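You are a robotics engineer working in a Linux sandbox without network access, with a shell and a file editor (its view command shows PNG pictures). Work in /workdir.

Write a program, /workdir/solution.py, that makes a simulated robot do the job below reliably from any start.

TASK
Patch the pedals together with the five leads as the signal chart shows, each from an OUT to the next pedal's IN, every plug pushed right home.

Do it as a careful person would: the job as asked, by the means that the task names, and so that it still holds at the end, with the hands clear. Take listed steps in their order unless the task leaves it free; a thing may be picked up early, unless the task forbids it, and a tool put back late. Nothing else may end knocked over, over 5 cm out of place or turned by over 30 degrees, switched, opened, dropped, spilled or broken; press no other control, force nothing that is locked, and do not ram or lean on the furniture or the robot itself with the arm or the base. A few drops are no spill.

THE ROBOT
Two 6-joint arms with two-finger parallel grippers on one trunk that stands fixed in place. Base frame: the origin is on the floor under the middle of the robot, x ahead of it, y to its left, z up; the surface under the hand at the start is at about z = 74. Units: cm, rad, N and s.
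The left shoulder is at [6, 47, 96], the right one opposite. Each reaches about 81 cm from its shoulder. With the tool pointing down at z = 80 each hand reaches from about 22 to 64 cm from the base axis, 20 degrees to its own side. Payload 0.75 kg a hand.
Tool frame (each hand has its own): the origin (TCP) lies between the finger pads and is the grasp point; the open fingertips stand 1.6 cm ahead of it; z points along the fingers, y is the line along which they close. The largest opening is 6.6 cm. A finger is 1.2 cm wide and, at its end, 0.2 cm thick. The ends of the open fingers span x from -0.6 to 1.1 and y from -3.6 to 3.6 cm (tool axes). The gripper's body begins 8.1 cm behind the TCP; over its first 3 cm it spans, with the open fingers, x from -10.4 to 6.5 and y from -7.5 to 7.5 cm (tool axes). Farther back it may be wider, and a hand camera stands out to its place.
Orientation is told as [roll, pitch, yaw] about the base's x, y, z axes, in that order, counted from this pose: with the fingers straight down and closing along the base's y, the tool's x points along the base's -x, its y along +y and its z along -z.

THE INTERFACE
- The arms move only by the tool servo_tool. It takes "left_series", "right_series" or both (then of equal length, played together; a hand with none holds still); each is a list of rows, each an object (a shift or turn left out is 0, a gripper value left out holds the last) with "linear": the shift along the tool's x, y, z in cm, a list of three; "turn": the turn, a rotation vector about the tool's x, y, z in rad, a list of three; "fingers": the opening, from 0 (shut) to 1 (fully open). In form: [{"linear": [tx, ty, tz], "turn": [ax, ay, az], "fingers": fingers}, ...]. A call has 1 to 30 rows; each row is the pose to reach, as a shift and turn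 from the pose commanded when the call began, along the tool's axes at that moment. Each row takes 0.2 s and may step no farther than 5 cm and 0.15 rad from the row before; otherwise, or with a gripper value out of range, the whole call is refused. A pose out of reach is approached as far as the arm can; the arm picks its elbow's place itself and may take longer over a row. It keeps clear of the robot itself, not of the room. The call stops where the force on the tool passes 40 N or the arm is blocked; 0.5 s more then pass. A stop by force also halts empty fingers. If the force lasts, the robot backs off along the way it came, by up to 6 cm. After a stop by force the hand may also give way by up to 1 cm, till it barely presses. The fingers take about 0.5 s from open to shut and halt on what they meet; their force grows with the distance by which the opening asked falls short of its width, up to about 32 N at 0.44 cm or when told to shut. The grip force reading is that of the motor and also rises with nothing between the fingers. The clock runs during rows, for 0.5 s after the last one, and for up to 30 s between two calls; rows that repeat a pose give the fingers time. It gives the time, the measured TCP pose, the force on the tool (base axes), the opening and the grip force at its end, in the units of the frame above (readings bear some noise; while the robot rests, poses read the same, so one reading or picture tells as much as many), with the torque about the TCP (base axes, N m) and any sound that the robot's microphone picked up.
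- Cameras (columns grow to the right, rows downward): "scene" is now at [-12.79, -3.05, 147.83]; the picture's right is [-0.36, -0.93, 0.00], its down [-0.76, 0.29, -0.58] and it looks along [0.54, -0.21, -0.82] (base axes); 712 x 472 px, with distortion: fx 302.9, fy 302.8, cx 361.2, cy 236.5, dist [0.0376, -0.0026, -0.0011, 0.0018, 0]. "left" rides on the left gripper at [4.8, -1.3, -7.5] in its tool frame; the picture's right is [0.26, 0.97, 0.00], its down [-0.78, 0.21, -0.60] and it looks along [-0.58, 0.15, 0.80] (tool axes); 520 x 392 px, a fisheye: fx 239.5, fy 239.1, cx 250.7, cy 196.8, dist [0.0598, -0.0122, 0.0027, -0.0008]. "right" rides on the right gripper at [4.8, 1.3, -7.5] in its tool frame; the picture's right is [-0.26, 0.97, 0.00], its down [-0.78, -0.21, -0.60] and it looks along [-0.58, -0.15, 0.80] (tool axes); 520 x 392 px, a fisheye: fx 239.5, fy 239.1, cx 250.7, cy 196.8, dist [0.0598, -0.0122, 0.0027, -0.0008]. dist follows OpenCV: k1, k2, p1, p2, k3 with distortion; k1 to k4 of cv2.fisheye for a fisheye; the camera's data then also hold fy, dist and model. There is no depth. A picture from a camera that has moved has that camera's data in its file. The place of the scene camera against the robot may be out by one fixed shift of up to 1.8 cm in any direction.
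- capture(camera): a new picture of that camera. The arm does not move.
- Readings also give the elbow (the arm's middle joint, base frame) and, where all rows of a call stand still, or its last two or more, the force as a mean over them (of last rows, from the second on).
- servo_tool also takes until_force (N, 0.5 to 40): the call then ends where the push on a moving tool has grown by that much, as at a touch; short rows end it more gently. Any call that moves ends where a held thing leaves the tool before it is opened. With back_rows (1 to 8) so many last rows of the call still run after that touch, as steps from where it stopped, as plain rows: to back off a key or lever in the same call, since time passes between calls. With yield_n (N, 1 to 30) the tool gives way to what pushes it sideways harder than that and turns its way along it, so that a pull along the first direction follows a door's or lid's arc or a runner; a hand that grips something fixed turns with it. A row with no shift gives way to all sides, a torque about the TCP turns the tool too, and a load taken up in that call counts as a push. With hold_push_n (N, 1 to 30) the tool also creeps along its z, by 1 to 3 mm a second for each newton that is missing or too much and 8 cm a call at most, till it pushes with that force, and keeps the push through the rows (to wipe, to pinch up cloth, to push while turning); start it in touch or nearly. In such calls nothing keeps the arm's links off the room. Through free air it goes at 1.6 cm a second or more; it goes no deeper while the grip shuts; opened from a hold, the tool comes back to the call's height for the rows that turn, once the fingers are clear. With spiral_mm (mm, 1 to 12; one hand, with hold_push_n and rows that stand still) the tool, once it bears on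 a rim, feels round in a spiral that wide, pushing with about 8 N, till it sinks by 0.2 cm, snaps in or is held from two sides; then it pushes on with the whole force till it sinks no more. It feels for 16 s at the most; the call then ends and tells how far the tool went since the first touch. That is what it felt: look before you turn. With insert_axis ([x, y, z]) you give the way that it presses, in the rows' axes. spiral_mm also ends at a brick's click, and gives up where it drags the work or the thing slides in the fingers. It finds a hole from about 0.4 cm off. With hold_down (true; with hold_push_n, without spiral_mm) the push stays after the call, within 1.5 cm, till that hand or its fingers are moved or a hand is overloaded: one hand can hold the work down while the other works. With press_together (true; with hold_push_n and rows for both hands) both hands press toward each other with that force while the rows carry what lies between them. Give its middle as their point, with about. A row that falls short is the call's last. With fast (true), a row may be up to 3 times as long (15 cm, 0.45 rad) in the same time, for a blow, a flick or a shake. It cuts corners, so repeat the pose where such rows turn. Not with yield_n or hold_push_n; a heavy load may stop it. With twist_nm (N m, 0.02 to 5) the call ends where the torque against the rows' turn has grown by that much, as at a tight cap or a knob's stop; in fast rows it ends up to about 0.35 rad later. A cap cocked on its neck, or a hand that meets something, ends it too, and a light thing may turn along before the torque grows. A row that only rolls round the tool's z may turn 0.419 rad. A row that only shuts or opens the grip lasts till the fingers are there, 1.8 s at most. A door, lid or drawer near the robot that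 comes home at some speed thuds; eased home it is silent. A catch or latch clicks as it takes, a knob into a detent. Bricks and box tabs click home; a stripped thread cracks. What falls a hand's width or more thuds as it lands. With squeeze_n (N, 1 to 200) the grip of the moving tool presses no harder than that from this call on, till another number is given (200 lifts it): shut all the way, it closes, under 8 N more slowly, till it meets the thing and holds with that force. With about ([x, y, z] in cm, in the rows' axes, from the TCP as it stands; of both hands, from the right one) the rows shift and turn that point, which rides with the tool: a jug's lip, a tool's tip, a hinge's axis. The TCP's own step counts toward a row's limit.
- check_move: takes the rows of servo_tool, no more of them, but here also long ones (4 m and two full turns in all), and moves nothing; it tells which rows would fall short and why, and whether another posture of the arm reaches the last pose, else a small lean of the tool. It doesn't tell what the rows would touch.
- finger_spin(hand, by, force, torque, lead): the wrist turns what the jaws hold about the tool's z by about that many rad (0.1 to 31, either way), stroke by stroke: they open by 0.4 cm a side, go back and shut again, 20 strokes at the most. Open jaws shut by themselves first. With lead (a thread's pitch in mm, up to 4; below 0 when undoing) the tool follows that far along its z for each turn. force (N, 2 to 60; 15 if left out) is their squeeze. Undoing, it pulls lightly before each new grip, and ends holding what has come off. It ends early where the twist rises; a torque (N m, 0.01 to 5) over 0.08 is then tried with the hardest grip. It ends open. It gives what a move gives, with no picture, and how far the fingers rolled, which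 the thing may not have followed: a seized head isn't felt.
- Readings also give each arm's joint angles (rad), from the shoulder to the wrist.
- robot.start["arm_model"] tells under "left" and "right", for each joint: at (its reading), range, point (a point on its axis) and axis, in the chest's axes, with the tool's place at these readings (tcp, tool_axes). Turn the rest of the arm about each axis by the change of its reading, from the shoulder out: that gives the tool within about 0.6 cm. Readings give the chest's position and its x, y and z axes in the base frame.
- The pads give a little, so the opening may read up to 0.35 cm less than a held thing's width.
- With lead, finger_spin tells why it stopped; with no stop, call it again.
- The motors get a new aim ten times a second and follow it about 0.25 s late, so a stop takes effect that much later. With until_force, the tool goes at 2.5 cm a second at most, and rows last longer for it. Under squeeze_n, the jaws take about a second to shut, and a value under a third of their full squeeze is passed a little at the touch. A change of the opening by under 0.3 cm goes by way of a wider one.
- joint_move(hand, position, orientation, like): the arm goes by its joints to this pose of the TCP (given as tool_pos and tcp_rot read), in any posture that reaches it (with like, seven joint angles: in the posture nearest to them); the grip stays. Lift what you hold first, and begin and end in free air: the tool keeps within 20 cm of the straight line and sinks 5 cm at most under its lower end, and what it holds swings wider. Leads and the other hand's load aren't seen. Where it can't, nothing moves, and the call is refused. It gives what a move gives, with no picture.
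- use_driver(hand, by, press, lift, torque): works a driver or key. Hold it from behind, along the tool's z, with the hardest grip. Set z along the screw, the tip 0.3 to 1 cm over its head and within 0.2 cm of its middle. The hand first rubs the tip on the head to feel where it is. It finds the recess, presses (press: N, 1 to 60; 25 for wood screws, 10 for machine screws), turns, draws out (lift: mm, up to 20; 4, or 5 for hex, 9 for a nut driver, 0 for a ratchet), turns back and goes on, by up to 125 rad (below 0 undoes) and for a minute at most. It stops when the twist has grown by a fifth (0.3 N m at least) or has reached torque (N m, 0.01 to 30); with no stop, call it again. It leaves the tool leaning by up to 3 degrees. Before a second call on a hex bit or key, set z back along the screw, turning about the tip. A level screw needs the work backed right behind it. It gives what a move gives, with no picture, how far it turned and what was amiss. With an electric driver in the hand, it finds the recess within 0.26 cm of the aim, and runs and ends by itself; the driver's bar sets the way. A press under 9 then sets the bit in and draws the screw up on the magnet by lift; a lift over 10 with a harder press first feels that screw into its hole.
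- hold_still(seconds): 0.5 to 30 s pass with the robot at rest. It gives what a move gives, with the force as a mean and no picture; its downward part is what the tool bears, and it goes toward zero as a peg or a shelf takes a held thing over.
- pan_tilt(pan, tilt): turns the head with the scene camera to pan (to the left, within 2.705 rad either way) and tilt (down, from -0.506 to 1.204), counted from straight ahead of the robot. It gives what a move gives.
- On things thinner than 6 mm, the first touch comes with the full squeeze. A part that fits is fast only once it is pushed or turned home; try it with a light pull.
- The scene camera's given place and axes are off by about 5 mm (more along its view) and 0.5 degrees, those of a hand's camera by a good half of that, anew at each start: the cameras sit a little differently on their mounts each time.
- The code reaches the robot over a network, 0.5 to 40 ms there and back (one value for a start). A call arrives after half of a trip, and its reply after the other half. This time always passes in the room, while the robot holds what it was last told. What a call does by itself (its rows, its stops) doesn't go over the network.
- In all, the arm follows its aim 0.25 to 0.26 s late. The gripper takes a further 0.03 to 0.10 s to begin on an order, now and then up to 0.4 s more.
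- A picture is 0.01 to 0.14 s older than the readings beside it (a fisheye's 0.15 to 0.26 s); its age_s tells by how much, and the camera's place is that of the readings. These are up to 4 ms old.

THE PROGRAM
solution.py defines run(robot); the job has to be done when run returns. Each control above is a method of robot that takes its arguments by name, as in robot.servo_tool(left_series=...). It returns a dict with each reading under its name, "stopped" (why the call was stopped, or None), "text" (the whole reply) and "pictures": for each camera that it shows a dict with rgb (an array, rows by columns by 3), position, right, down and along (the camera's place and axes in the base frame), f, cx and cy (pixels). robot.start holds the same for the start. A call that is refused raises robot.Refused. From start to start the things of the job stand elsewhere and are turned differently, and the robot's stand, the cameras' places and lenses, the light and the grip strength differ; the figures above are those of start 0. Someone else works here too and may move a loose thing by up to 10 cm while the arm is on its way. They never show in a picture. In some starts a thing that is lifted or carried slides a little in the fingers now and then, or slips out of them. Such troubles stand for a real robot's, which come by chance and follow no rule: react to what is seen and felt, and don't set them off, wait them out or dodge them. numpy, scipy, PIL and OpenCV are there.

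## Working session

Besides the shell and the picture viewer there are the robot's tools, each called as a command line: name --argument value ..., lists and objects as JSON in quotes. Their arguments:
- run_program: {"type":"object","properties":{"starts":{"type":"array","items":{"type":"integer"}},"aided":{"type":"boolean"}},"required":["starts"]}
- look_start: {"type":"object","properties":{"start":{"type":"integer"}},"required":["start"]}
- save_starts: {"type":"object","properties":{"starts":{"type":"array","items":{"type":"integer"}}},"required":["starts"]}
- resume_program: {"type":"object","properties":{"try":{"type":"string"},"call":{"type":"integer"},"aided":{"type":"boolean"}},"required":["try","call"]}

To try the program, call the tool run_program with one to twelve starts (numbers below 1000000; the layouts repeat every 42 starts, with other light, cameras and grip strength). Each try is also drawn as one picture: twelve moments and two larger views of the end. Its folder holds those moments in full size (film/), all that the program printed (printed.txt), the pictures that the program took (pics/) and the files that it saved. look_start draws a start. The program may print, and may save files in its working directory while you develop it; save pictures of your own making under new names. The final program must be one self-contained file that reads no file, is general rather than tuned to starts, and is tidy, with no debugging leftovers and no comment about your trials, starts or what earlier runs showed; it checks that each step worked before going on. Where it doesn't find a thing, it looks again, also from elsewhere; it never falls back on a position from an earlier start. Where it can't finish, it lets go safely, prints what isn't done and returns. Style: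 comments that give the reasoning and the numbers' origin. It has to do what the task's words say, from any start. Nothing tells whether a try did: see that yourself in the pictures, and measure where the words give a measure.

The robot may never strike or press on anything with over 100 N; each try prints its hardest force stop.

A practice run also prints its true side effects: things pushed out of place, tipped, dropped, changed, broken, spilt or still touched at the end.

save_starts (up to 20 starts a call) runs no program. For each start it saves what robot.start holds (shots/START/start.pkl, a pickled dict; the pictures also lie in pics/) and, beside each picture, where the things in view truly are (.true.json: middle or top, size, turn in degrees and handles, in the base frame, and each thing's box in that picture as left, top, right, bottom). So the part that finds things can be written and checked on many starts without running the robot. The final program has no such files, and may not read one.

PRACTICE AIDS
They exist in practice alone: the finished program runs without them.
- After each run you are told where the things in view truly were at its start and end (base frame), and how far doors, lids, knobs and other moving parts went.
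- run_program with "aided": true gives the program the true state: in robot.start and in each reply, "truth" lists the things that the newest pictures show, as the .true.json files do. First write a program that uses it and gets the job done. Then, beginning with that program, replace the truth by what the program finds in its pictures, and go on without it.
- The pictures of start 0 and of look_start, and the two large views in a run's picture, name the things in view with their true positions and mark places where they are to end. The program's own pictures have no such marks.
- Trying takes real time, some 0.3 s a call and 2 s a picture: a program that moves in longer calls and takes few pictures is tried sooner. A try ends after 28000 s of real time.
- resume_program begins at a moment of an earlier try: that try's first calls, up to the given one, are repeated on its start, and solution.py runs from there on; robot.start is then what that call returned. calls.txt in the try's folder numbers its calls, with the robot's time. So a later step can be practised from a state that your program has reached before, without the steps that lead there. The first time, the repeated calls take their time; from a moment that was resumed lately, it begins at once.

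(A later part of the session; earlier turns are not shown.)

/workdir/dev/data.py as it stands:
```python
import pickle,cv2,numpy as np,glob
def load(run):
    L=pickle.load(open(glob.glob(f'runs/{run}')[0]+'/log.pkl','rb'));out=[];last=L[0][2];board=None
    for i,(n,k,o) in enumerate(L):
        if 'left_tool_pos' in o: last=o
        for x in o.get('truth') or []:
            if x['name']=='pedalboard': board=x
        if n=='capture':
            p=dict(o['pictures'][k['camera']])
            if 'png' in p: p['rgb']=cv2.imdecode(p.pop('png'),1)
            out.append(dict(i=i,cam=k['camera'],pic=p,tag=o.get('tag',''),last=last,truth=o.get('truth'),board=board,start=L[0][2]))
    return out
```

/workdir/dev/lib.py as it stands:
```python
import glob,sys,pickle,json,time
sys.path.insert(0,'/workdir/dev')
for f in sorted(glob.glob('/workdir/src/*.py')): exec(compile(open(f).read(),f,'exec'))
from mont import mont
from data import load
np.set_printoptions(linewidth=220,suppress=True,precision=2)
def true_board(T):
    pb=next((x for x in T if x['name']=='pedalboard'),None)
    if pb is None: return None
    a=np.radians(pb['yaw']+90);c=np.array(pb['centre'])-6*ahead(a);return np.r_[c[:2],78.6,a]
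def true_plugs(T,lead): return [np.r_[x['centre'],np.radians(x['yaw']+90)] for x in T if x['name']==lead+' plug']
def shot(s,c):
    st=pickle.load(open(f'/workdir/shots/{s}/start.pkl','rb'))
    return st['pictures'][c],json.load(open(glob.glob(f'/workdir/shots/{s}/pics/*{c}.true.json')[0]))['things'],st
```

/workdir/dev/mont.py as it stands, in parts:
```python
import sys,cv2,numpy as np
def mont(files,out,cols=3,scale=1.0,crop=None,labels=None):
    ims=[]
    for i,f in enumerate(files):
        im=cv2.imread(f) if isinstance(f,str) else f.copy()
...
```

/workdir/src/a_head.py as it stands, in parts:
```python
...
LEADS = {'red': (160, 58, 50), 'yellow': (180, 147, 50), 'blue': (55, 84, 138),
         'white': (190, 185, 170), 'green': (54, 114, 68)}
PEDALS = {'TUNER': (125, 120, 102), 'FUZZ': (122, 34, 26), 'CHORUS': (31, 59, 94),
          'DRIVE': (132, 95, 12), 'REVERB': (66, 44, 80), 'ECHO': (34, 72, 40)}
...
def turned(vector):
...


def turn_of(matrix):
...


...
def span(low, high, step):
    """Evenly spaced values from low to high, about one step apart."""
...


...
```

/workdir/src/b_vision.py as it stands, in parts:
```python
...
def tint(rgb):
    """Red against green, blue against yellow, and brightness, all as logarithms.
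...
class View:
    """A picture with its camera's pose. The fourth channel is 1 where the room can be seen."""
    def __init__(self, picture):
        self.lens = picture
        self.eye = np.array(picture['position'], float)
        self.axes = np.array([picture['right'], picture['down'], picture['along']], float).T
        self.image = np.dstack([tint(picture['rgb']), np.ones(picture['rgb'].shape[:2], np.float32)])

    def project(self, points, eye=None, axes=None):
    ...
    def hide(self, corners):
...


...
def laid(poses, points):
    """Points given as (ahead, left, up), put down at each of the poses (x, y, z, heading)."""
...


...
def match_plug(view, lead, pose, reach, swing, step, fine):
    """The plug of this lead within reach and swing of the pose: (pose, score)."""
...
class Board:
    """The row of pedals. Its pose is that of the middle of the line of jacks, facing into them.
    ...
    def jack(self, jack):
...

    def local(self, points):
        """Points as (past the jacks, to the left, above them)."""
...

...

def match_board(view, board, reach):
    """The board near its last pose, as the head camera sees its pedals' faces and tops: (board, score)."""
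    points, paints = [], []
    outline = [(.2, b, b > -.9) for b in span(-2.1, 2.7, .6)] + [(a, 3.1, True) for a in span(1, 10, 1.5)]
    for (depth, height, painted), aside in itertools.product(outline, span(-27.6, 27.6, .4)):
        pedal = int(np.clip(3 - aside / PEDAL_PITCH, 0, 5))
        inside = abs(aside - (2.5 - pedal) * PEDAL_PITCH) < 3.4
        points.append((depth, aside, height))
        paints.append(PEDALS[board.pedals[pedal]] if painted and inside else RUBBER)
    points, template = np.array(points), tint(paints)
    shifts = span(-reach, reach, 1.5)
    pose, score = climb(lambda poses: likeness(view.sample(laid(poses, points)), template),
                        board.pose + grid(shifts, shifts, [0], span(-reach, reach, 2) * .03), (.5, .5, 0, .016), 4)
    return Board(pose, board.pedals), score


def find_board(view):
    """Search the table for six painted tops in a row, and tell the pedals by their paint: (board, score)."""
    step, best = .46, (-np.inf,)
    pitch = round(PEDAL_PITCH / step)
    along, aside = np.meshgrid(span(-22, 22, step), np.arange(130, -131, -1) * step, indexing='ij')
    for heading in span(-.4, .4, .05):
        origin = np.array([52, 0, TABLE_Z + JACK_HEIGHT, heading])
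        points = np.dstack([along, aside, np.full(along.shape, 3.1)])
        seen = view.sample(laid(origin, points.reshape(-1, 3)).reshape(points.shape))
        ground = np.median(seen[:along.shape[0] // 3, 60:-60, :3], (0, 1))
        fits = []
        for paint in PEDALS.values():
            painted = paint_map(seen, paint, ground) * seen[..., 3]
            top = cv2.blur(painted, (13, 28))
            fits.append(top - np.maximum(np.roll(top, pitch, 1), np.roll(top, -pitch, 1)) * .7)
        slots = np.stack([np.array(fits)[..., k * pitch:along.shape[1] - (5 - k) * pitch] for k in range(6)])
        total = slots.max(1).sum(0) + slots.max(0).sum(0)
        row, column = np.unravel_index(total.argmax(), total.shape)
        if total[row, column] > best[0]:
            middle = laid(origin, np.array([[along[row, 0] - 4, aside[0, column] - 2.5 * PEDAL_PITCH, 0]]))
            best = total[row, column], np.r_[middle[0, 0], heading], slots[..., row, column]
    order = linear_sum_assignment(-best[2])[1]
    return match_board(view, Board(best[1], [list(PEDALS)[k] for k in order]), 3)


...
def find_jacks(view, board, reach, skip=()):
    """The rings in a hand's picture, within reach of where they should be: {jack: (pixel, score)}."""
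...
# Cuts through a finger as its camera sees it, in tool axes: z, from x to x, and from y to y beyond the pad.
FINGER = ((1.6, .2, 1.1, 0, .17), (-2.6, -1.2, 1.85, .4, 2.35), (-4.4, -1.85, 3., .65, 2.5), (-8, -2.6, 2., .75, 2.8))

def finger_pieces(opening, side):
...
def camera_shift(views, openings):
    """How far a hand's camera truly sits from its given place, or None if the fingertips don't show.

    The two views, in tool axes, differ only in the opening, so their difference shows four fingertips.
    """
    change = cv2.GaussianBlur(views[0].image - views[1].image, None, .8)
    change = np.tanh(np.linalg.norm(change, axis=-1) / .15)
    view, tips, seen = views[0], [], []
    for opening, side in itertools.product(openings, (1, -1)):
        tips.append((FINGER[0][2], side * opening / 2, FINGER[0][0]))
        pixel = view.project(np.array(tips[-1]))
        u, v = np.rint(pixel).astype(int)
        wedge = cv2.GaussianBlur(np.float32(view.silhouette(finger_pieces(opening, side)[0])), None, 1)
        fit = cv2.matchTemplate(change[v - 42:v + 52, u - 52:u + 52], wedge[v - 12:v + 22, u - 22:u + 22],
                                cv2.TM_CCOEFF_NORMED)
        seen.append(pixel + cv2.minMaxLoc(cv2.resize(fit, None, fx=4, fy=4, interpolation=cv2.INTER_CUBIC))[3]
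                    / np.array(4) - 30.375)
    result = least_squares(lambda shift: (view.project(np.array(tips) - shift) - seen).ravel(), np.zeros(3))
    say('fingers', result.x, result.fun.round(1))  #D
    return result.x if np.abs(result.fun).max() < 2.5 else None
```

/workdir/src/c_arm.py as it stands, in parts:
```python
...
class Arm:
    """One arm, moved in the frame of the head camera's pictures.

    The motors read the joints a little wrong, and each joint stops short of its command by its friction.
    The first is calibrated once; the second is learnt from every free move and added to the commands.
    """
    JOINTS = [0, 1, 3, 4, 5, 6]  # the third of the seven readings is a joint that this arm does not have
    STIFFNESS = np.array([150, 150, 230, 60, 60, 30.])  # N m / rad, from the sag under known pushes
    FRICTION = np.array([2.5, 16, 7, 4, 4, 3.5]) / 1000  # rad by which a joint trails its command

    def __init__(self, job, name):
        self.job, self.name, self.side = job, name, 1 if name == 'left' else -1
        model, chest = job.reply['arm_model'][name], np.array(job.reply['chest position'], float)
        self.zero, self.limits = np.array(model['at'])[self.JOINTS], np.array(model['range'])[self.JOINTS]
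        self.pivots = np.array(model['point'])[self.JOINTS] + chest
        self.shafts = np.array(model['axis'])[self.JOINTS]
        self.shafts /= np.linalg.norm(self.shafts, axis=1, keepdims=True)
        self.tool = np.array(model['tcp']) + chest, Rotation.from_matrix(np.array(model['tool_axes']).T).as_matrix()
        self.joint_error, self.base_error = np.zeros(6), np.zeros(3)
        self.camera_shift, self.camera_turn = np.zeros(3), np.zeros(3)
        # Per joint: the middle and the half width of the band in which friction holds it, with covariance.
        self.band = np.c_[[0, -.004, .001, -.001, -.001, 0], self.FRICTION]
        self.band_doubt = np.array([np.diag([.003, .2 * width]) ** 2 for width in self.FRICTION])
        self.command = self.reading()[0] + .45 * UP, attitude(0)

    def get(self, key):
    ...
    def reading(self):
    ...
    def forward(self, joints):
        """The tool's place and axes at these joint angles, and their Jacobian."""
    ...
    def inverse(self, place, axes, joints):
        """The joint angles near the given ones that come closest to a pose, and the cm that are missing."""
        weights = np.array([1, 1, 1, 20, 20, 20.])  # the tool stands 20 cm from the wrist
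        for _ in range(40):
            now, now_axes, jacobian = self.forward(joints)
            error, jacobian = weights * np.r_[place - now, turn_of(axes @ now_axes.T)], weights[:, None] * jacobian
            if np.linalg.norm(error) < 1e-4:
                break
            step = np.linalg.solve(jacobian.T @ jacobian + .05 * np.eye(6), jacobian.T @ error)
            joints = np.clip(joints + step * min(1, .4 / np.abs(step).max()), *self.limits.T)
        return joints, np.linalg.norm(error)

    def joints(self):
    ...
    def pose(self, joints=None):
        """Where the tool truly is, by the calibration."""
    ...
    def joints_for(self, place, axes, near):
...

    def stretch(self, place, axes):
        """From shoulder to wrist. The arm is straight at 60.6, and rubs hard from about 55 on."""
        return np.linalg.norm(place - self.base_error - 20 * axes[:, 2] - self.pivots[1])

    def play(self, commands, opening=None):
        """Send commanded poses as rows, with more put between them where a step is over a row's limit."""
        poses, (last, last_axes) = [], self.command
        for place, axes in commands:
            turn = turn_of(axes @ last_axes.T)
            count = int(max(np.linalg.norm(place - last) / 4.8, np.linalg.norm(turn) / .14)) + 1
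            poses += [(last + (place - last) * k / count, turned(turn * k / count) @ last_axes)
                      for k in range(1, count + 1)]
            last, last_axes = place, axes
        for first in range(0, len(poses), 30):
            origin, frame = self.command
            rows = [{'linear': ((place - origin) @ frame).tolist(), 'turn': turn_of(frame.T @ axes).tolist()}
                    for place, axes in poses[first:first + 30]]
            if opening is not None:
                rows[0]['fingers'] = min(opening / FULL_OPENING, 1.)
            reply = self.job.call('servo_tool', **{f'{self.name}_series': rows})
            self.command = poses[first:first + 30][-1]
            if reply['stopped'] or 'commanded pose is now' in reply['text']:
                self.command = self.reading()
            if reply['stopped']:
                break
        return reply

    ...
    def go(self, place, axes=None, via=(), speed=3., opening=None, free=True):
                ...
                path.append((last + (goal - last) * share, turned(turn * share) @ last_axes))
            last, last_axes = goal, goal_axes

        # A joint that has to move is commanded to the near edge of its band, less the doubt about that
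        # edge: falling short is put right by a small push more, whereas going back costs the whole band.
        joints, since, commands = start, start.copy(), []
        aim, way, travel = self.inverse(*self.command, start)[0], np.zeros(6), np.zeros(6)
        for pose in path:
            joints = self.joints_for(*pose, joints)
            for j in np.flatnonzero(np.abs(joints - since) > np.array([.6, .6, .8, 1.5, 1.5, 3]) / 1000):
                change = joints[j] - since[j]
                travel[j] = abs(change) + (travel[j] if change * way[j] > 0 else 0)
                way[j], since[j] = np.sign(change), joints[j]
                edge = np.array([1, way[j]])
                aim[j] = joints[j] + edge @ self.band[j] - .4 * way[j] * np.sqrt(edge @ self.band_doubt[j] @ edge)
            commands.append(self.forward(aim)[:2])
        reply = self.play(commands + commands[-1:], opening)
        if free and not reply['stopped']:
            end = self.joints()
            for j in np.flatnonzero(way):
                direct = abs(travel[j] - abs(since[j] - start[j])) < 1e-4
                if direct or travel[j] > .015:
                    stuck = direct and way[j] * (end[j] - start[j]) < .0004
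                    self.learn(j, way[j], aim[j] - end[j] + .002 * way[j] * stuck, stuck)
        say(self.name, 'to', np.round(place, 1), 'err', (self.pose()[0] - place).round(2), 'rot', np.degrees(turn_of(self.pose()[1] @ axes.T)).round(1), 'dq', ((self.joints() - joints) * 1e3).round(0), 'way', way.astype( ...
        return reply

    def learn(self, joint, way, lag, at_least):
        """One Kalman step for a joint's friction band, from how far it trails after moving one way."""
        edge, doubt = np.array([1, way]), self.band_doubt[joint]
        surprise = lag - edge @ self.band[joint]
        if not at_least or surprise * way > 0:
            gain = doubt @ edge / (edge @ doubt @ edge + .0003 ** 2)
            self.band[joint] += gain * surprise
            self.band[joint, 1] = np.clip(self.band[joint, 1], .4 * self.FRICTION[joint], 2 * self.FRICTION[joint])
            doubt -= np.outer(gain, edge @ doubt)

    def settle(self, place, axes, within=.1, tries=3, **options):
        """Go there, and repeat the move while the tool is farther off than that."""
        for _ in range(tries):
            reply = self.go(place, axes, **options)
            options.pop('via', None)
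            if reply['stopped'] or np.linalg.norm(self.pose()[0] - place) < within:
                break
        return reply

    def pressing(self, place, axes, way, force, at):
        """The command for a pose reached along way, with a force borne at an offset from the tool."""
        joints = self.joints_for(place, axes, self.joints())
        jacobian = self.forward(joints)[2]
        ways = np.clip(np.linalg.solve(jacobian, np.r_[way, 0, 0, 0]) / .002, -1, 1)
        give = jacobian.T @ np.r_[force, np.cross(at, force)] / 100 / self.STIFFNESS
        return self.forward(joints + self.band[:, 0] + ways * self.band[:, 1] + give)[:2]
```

View /workdir/tmp/a.png

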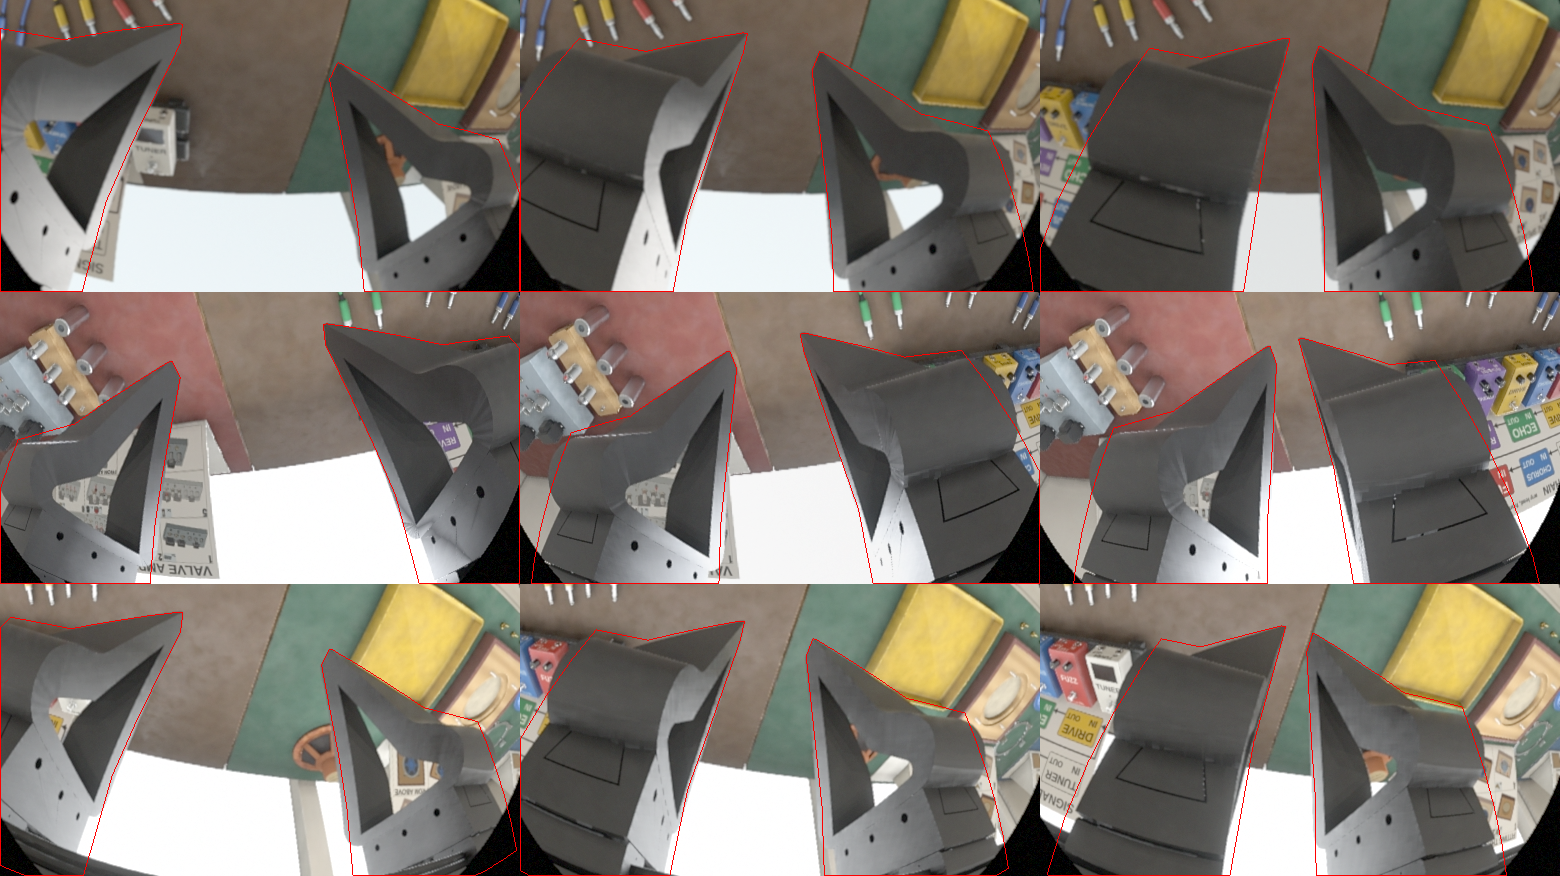

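```bash
cd /workdir && python3 - <<'E'
p='src/b_vision.py';s=open(p).read()
s=s.replace("FINGER = ((1.6, .2, 1.1, 0, .17), (-2.6, -1.2, 1.85, .4, 2.35), (-4.4, -1.85, 3., .65, 2.5), (-8, -2.6, 2., .75, 2.8))",
"FINGER = ((1.7, -.15, .75, 0, .17), (-2.5, -1.55, 1.5, .43, 2.35), (-4.3, -2.2, 2.65, .68, 2.5),\n          (-7.9, -2.95, 1.65, .78, 2.8))")
s=s.replace("np.abs(result.fun).max() < 2.5","np.abs(result.fun).max() < 3.5")
s=s.replace('''        self.image = np.dstack([tint(picture['rgb']), np.ones(picture['rgb'].shape[:2], np.float32)])
''','''        rows, columns = np.indices(picture['rgb'].shape[:2])
        lit = np.hypot(columns - picture['cx'], rows - picture['cy']) < 1.17 * picture['f']  # a fisheye's circle
        self.image = np.dstack([tint(picture['rgb']), lit | (picture['model'] != 'fisheye')]).astype(np.float32)
''')
s=s.replace("def match_board(view, board, reach):","def match_board(view, board, reach, rise=0.):")
s=s.replace("span(-reach, reach, 2) * .03), (.5, .5, 0, .016), 4)","span(-reach, reach, 2) * .03), (.5, .5, rise, .016), 4)")
s=s.replace("[list(PEDALS)[k] for k in order]), 3)","[list(PEDALS)[k] for k in order]), 3, .8)")
open(p,'w').write(s)
p='src/c_arm.py';s=open(p).read()
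s=s.replace('''        self.camera_shift, self.camera_turn = np.zeros(3), np.zeros(3)
''','''        (place, axes), camera = self.reading(), View(job.reply['pictures'][name])
        self.mount = (camera.eye - place) @ axes, axes.T @ camera.axes
        self.camera_shift, self.camera_turn = np.zeros(3), np.zeros(3)
''')
s=s.replace('''    def stretch(self''','''    def camera(self, joints):
        place, axes = self.pose(joints)
        return place + axes @ (self.mount[0] + self.camera_shift), axes @ turned(self.camera_turn) @ self.mount[1]

    def view(self, picture):
        """A picture just taken by this hand, set at the camera's true pose and with the fingers masked."""
        view = View(picture)
        view.joints, (place, axes) = self.joints(), self.pose()
        view.eye, view.axes = self.camera(view.joints)
        for side in (1, -1):
            for piece in finger_pieces(self.get('opening') - .06, side):
                view.hide(place + piece @ axes.T)
        return view

    def calibrate(self, sightings):
        """Fit the arm's errors to (view, points of the room, their pixels); returns the typical miss in pixels.

        Each error is weighed against its likely size: the light wrist joints are the least true.
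        """
        likely = np.r_[.015, .012, .012, .03, .03, .05, 1.5, 1.5, 1., .004, .004, .004]

        def misses(errors):
            self.joint_error, self.base_error, self.camera_turn = np.split(errors * likely, (6, 9))
            return np.concatenate([(view.project(points, *self.camera(view.joints)) - pixels).ravel()
                                   for view, points, pixels in sightings])

        def robust(errors):
            miss = misses(errors) / .7
            return np.r_[miss / (1 + (miss / 2) ** 2) ** .25, errors]

        best = least_squares(robust, np.r_[self.joint_error, self.base_error, self.camera_turn] / likely).x
        return np.percentile(np.abs(misses(best)), 75)

    def stretch(self''')
# friction that grows with reach
s=s.replace('''    FRICTION = np.array([2.5, 16, 7, 4, 4, 3.5]) / 1000  # rad by which a joint trails its command
''','''    FRICTION = np.array([2.5, 17, 6.5, 4, 4, 3.5]) / 1000  # rad by which a joint trails its command
''')
s=s.replace("np.c_[[0, -.004, .001, -.001, -.001, 0], self.FRICTION]","np.c_[[.001, -.014, -.004, -.001, -.001, .002], self.FRICTION]")
s=s.replace('''    def play(self''','''    def bands(self, joints):
        """The friction bands in this posture. The shoulder sags and rubs more the farther the wrist is out."""
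        place, axes, _ = self.forward(joints)
        out = np.linalg.norm((place - 20 * axes[:, 2] - self.pivots[1])[:2]) - 40
        return self.band + np.outer([0, out, 0, 0, 0, 0], (-.00048, .0004))

    def play(self''')
s=s.replace('''            joints = self.joints_for(*pose, joints)
''','''            joints = self.joints_for(*pose, joints)
            bands = self.bands(joints)
''').replace("edge @ self.band[j] - .4","edge @ bands[j] - .4")
s=s.replace('''            end = self.joints()
''','''            end = self.joints()
            # Where two wrist axes nearly line up, the readings hardly tell their angles apart.
            noise = .02 * np.linalg.norm(np.linalg.pinv(self.LEVERS[:, None] * self.forward(end)[2], 1e-4), axis=1)
''')
s=s.replace("self.learn(j, way[j], aim[j] - end[j] + .002 * way[j] * stuck, stuck)","""surprise = aim[j] - end[j] + .002 * way[j] * stuck - bands[j] @ (1, way[j])
                    if not stuck or surprise * way[j] > 0:
                        self.learn(j, way[j], surprise, noise[j])""")
a=s.index("    def learn(");b=s.index("    def settle(")
s=s[:a]+'''    def learn(self, joint, way, surprise, noise):
        """One Kalman step for a joint's friction band, from how much more it trailed than was expected."""
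        edge, doubt = np.array([1, way]), self.band_doubt[joint]
        gain = doubt @ edge / (edge @ doubt @ edge + noise ** 2)
        self.band[joint] += gain * surprise
        self.band[joint, 1] = np.clip(self.band[joint, 1], .5 * self.FRICTION[joint], 1.8 * self.FRICTION[joint])
        doubt -= np.outer(gain, edge @ doubt)

'''+s[b:]
s=s.replace("        weights = np.array([1, 1, 1, 20, 20, 20.])  # the tool stands 20 cm from the wrist\n","").replace("error, jacobian = weights * np.r_[place - now, turn_of(axes @ now_axes.T)], weights[:, None] * jacobian","error = self.LEVERS * np.r_[place - now, turn_of(axes @ now_axes.T)]\n            jacobian = self.LEVERS[:, None] * jacobian")
s=s.replace("    STIFFNESS =","    LEVERS = np.array([1, 1, 1, 20, 20, 20.])  # weighs turns against shifts: the tool is 20 cm from the wrist\n    STIFFNESS =")
s=s.replace("joints + self.band[:, 0] + ways * self.band[:, 1] + give","joints + bands[:, 0] + ways * bands[:, 1] + give").replace("        jacobian = self.forward(joints)[2]\n        ways","        jacobian, bands = self.forward(joints)[2], self.bands(joints)\n        ways")
open(p,'w').write(s)
E
cat >> dev/lib.py <<'E'
say=lambda *a:None
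class FakeJob:pass
def unpack(o):
    for p in (o.get('pictures') or {}).values():
        if 'png' in p: p['rgb']=cv2.imdecode(p.pop('png'),1)
    return o
def to_frame(tb,b,q):
    "true pose -> frame in which the board stands at b"
    l=Board(tb,None).local(q[:3]);return np.r_[laid(b,l[None])[0,0],q[3]-tb[3]+b[3]]
E
cat > tmp/t.py <<'E'
import sys;sys.path.insert(0,'dev')
import lib;from lib import *
for s in range(100,108):
  DD=load(f'014_start{s}');v=View(DD[0]['pic']);b,sc=find_board(v);tb=true_board(DD[0]['truth']);dz=b.pose[2]-78.6;b.pose[2]=78.6;v.eye[2]-=dz
  E=[]
  for lead in LEADS:
    for q in true_plugs(DD[0]['truth'],lead):
        q=to_frame(tb,b.pose,q);q[2]=74.65;p,sc=match_plug(v,lead,q,1.2,.1,.3,.2);E.append((p-q)[:2])
  print(s,'dz %.2f'%dz,'scene plug err',np.median(E,0),np.std(E,0))
  for h in('left','right'):
    D=[d for d in DD if d['cam']==h];j=FakeJob();j.reply=unpack(D[0]['start']);A=Arm(j,h)
    V=[View(d['pic']) for d in(D[0],D[2])]
    for w in V:w.eye,w.axes=A.mount
    A.camera_shift=camera_shift(V,[6.6,1.2]);S=[];N=[];t=time.time()
    for d,reach in zip(D[3:],(6,2.5,1.5)):
        j.reply=d['last'];w=A.view(d['pic']);F=find_jacks(w,b,reach);N.append(' '.join('%d:%.0f'%(k,100*q) for k,(p,q) in F.items()))
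        if F: S.append((w,np.array([b.jack(k) for k in F]),np.array([p for p,q in F.values()])));m=A.calibrate(S);N[-1]+=' m%.1f'%m
    t=time.time()-t;E=[]
    for d in D[3:]:
        j.reply=d['last'];w=A.view(d['pic'])
        for lead in LEADS:
            for q in true_plugs(DD[0]['truth'],lead):
                q=to_frame(tb,b.pose,q);q[2]=74.65;r=q[:3]-w.eye
                if np.linalg.norm(r)<24 and r@w.axes[:,2]>.55*np.linalg.norm(r):
                    p,sc=match_plug(w,lead,q,1.2,.1,.3,.15)
                    if sc>.65:E.append(np.r_[(p-q)[:2],np.degrees(p[3]-q[3])])
    print('  ',h[0],np.degrees(A.joint_error).round(1),A.base_error.round(1),N,'t%.0f'%t,len(E),np.median(E,0) if E else '')
E
python3 tmp/t.py
```

```text
Traceback (most recent call last):
  File "/workdir/tmp/t.py", line 8, in <module>
    q=to_frame(tb,b.pose,q);q[2]=74.65;p,sc=match_plug(v,lead,q,1.2,.1,.3,.2);E.append((p-q)[:2])
  File "/workdir/dev/lib.py", line 23, in to_frame
    l=Board(tb,None).local(q[:3]);return np.r_[laid(b,l[None])[0,0],q[3]-tb[3]+b[3]]
  File "/workdir/src/b_vision.py", line 212, in local
    return (points - self.pose[:3]) @ np.array([ahead(self.pose[3]), leftward(self.pose[3]), UP]).T
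                     ~~~~~~~~~^^^^
IndexError: too many indices for array: array is 0-dimensional, but 1 were indexed
```

```bash
cd /workdir && sed -i "s/DD\[0\]\['truth'\]/DD[0]['start']['truth']/g" tmp/t.py && python3 tmp/t.py
```

```text
100 dz -0.90 scene plug err [0.27 0.09] [0.23 0.11]
   l [ 1.   0.4  0.  -2.2  2.9 -5.8] [ 0.5 -0.7  0.4] ['0:70 1:67 2:79 3:78 4:83 5:66 6:85 m0.6', '2:81 3:87 4:88 5:87 6:86 7:82 8:85 9:79 m0.4', '2:86 3:88 4:88 5:79 m0.3'] t2 5 [-0.02 -0.1   0.57]
   r [-0.7 -0.1  0.   1.6 -0.8 -0.3] [-1.2 -0.6  0. ] ['4:74 5:83 6:81 7:86 8:82 9:81 10:86 11:76 m0.4', '4:87 5:89 6:87 7:83 8:81 9:81 m0.3', '2:69 3:81 4:80 7:82 8:87 9:85 m0.3'] t2 7 [ 0.1  -0.1  -0.14]
101 dz 0.50 scene plug err [ 0.12 -0.14] [0.28 0.18]
   l [ 0.1  0.2 -0.  -0.3  1.1  1.7] [1.  1.  0.4] ['0:80 1:80 2:85 3:81 4:82 5:77 6:79 m0.3', '0:84 1:81 2:83 3:88 4:88 5:88 6:88 7:78 8:84 9:79 m0.3', '2:86 3:88 6:86 7:73 m0.4'] t2 3 [-0.15 -0.05  1.43]
   r [-0.2 -0.1 -0.2  1.3  0.7  1.2] [ 0.8  0.9 -0.1] ['4:82 5:82 6:86 7:82 8:84 9:83 10:86 11:81 m0.3', '2:79 3:87 4:86 5:87 6:87 7:81 8:87 9:81 m0.3', '4:79 7:85 8:86 9:82 m0.3'] t2 6 [ 0.15 -0.12  0.21]
102 dz -1.20 scene plug err [0.05 0.02] [0.28 0.25]
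   l [-0.4 -0.2 -0.2  1.3  1.7  3.6] [ 1.3  0.5 -0.1] ['0:80 1:82 2:85 3:84 4:78 5:74 6:76 7:66 m0.5', '2:84 3:86 4:88 5:89 6:89 7:82 8:80 9:79 m0.3', '2:85 3:88 4:86 6:87 7:74 m0.3'] t2 8 [0.07 0.09 1.  ]
   r [ 0.2  0.1  0.4  0.1 -1.6 -3.7] [0.7 0.3 0.4] ['4:66 5:86 6:78 7:84 8:81 9:81 10:85 11:81 m0.5', '2:83 3:87 4:86 5:89 6:86 7:80 8:86 9:83 m0.3', '2:75 3:80 7:84 8:86 9:81 m0.3'] t2 6 [ 0.11 -0.14  0.43]
103 dz -1.20 scene plug err [0.22 0.09] [0.19 0.12]
   l [ 0.2  0.2 -0.   1.1 -0.9  3.6] [ 1.4 -0.4  0.3] ['0:77 1:78 2:87 3:83 4:85 5:81 6:79 7:73 m0.2', '2:85 3:86 4:88 5:89 6:87 7:83 8:88 9:82 m0.2', '2:87 3:86 4:90 7:77 8:85 9:75 m0.3'] t2 7 [ 0.1   0.1  -0.14]
   r [ 0.5  0.6  0.5 -1.8 -0.   2.3] [ 1.6 -0.5  0.8] ['4:77 5:82 6:83 7:76 8:82 9:78 10:84 11:82 m0.1', '2:80 3:86 4:87 5:89 6:87 7:86 8:86 9:85 m0.2', '4:77 7:84 8:86 9:85 m0.3'] t2 9 [ 0.07  0.   -0.57]
104 dz -0.20 scene plug err [-0.92  0.2 ] [0.1  0.06]
   l [-1.1 -0.5  0.1  2.9 -1.1 -1.5] [ 0.2  0.8 -0.1] ['0:81 1:82 2:88 3:85 4:89 5:85 6:86 7:80 m0.2', '2:82 3:84 4:88 5:88 6:84 7:81 8:84 9:82 m0.2', '2:86 3:86 4:86 6:87 7:77 m0.3'] t2 6 [ 0.16  0.09 -0.  ]
   r [-1.   0.1  0.4  4.3  2.1 -1.2] [2.1 0.1 0.4] ['4:73 5:76 6:83 7:81 8:83 9:79 10:85 11:78 m0.2', '2:75 3:84 4:86 5:87 6:84 7:81 8:85 9:83 10:86 11:71 m0.3', '4:72 5:83 8:83 9:82 m0.3'] t2 3 [ 0.05  0.1  -0.29]
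105 dz 1.10 scene plug err [-0.59  0.  ] [0.23 0.03]
   l [ 0.2 -0.2 -0.3 -0.4  1.4  0.7] [ 0.1 -0.3 -0.2] ['0:77 1:79 2:87 3:88 4:89 5:75 6:87 7:73 m0.5', '2:81 3:87 4:87 5:83 6:86 7:78 8:86 9:80 m0.4', '2:85 3:88 4:90 6:88 7:69 m0.4'] t2 5 [-0.12 -0.03  1.43]
   r [-0.7 -0.2  0.   2.5 -0.3  0.9] [-0.2 -0.6  0. ] ['4:78 5:71 6:83 7:83 8:80 9:78 10:82 11:69 m0.3', '2:79 3:85 4:86 5:81 6:86 7:84 8:85 9:81 10:85 11:71 m0.3', '4:76 5:74 7:83 8:84 9:81 m0.3'] t2 3 [ 0.1 -0.1  1. ]
106 dz -0.40 scene plug err [0.05 0.01] [0.11 0.23]
   l [ 1.2  0.1  0.1 -0.7 -0.3  1.7] [1.8 1.5 0.4] ['0:81 1:78 2:86 3:86 4:85 5:83 6:81 7:72 m0.2', '0:81 1:86 2:83 3:88 4:88 5:90 6:86 7:79 8:87 9:82 m0.4', '2:88 3:90 4:84 7:80 m0.3'] t2 5 [0.05 0.2  0.14]
   r [ 0.2  0.3 -0.1 -1.4 -2.   0.7] [0.6 1.4 0.2] ['4:81 5:87 6:84 7:82 8:83 9:82 10:84 11:80 m0.2', '2:83 3:90 4:89 5:90 6:87 7:82 8:88 9:85 m0.2', '2:71 3:81 4:82 7:85 8:87 m0.3'] t2 7 [ 0.02  0.1  -0.57]
107 dz -0.20 scene plug err [0.03 0.17] [0.06 0.09]
   l [ 0.5  0.7  0.3 -2.4  3.  -2.3] [ 2.  -1.5  0.6] ['0:71 1:72 2:80 3:80 4:80 5:78 6:84 7:64 m0.2', '2:84 3:87 4:89 5:89 6:89 7:85 8:85 9:79 m0.4', '2:87 3:87 4:89 m0.4'] t2 4 [ 0.03  0.14 -1.07]
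   r [-0.1 -0.2  0.   1.2 -1.1  0. ] [ 0.6 -1.5  0. ] ['4:82 5:86 6:82 7:81 8:86 9:85 10:88 11:84 m0.2', '2:79 3:88 4:87 5:90 6:86 7:84 8:90 9:83 m0.2', '4:80 7:80 8:87 9:86 m0.3'] t2 6 [-0.02  0.09 -0.57]
```

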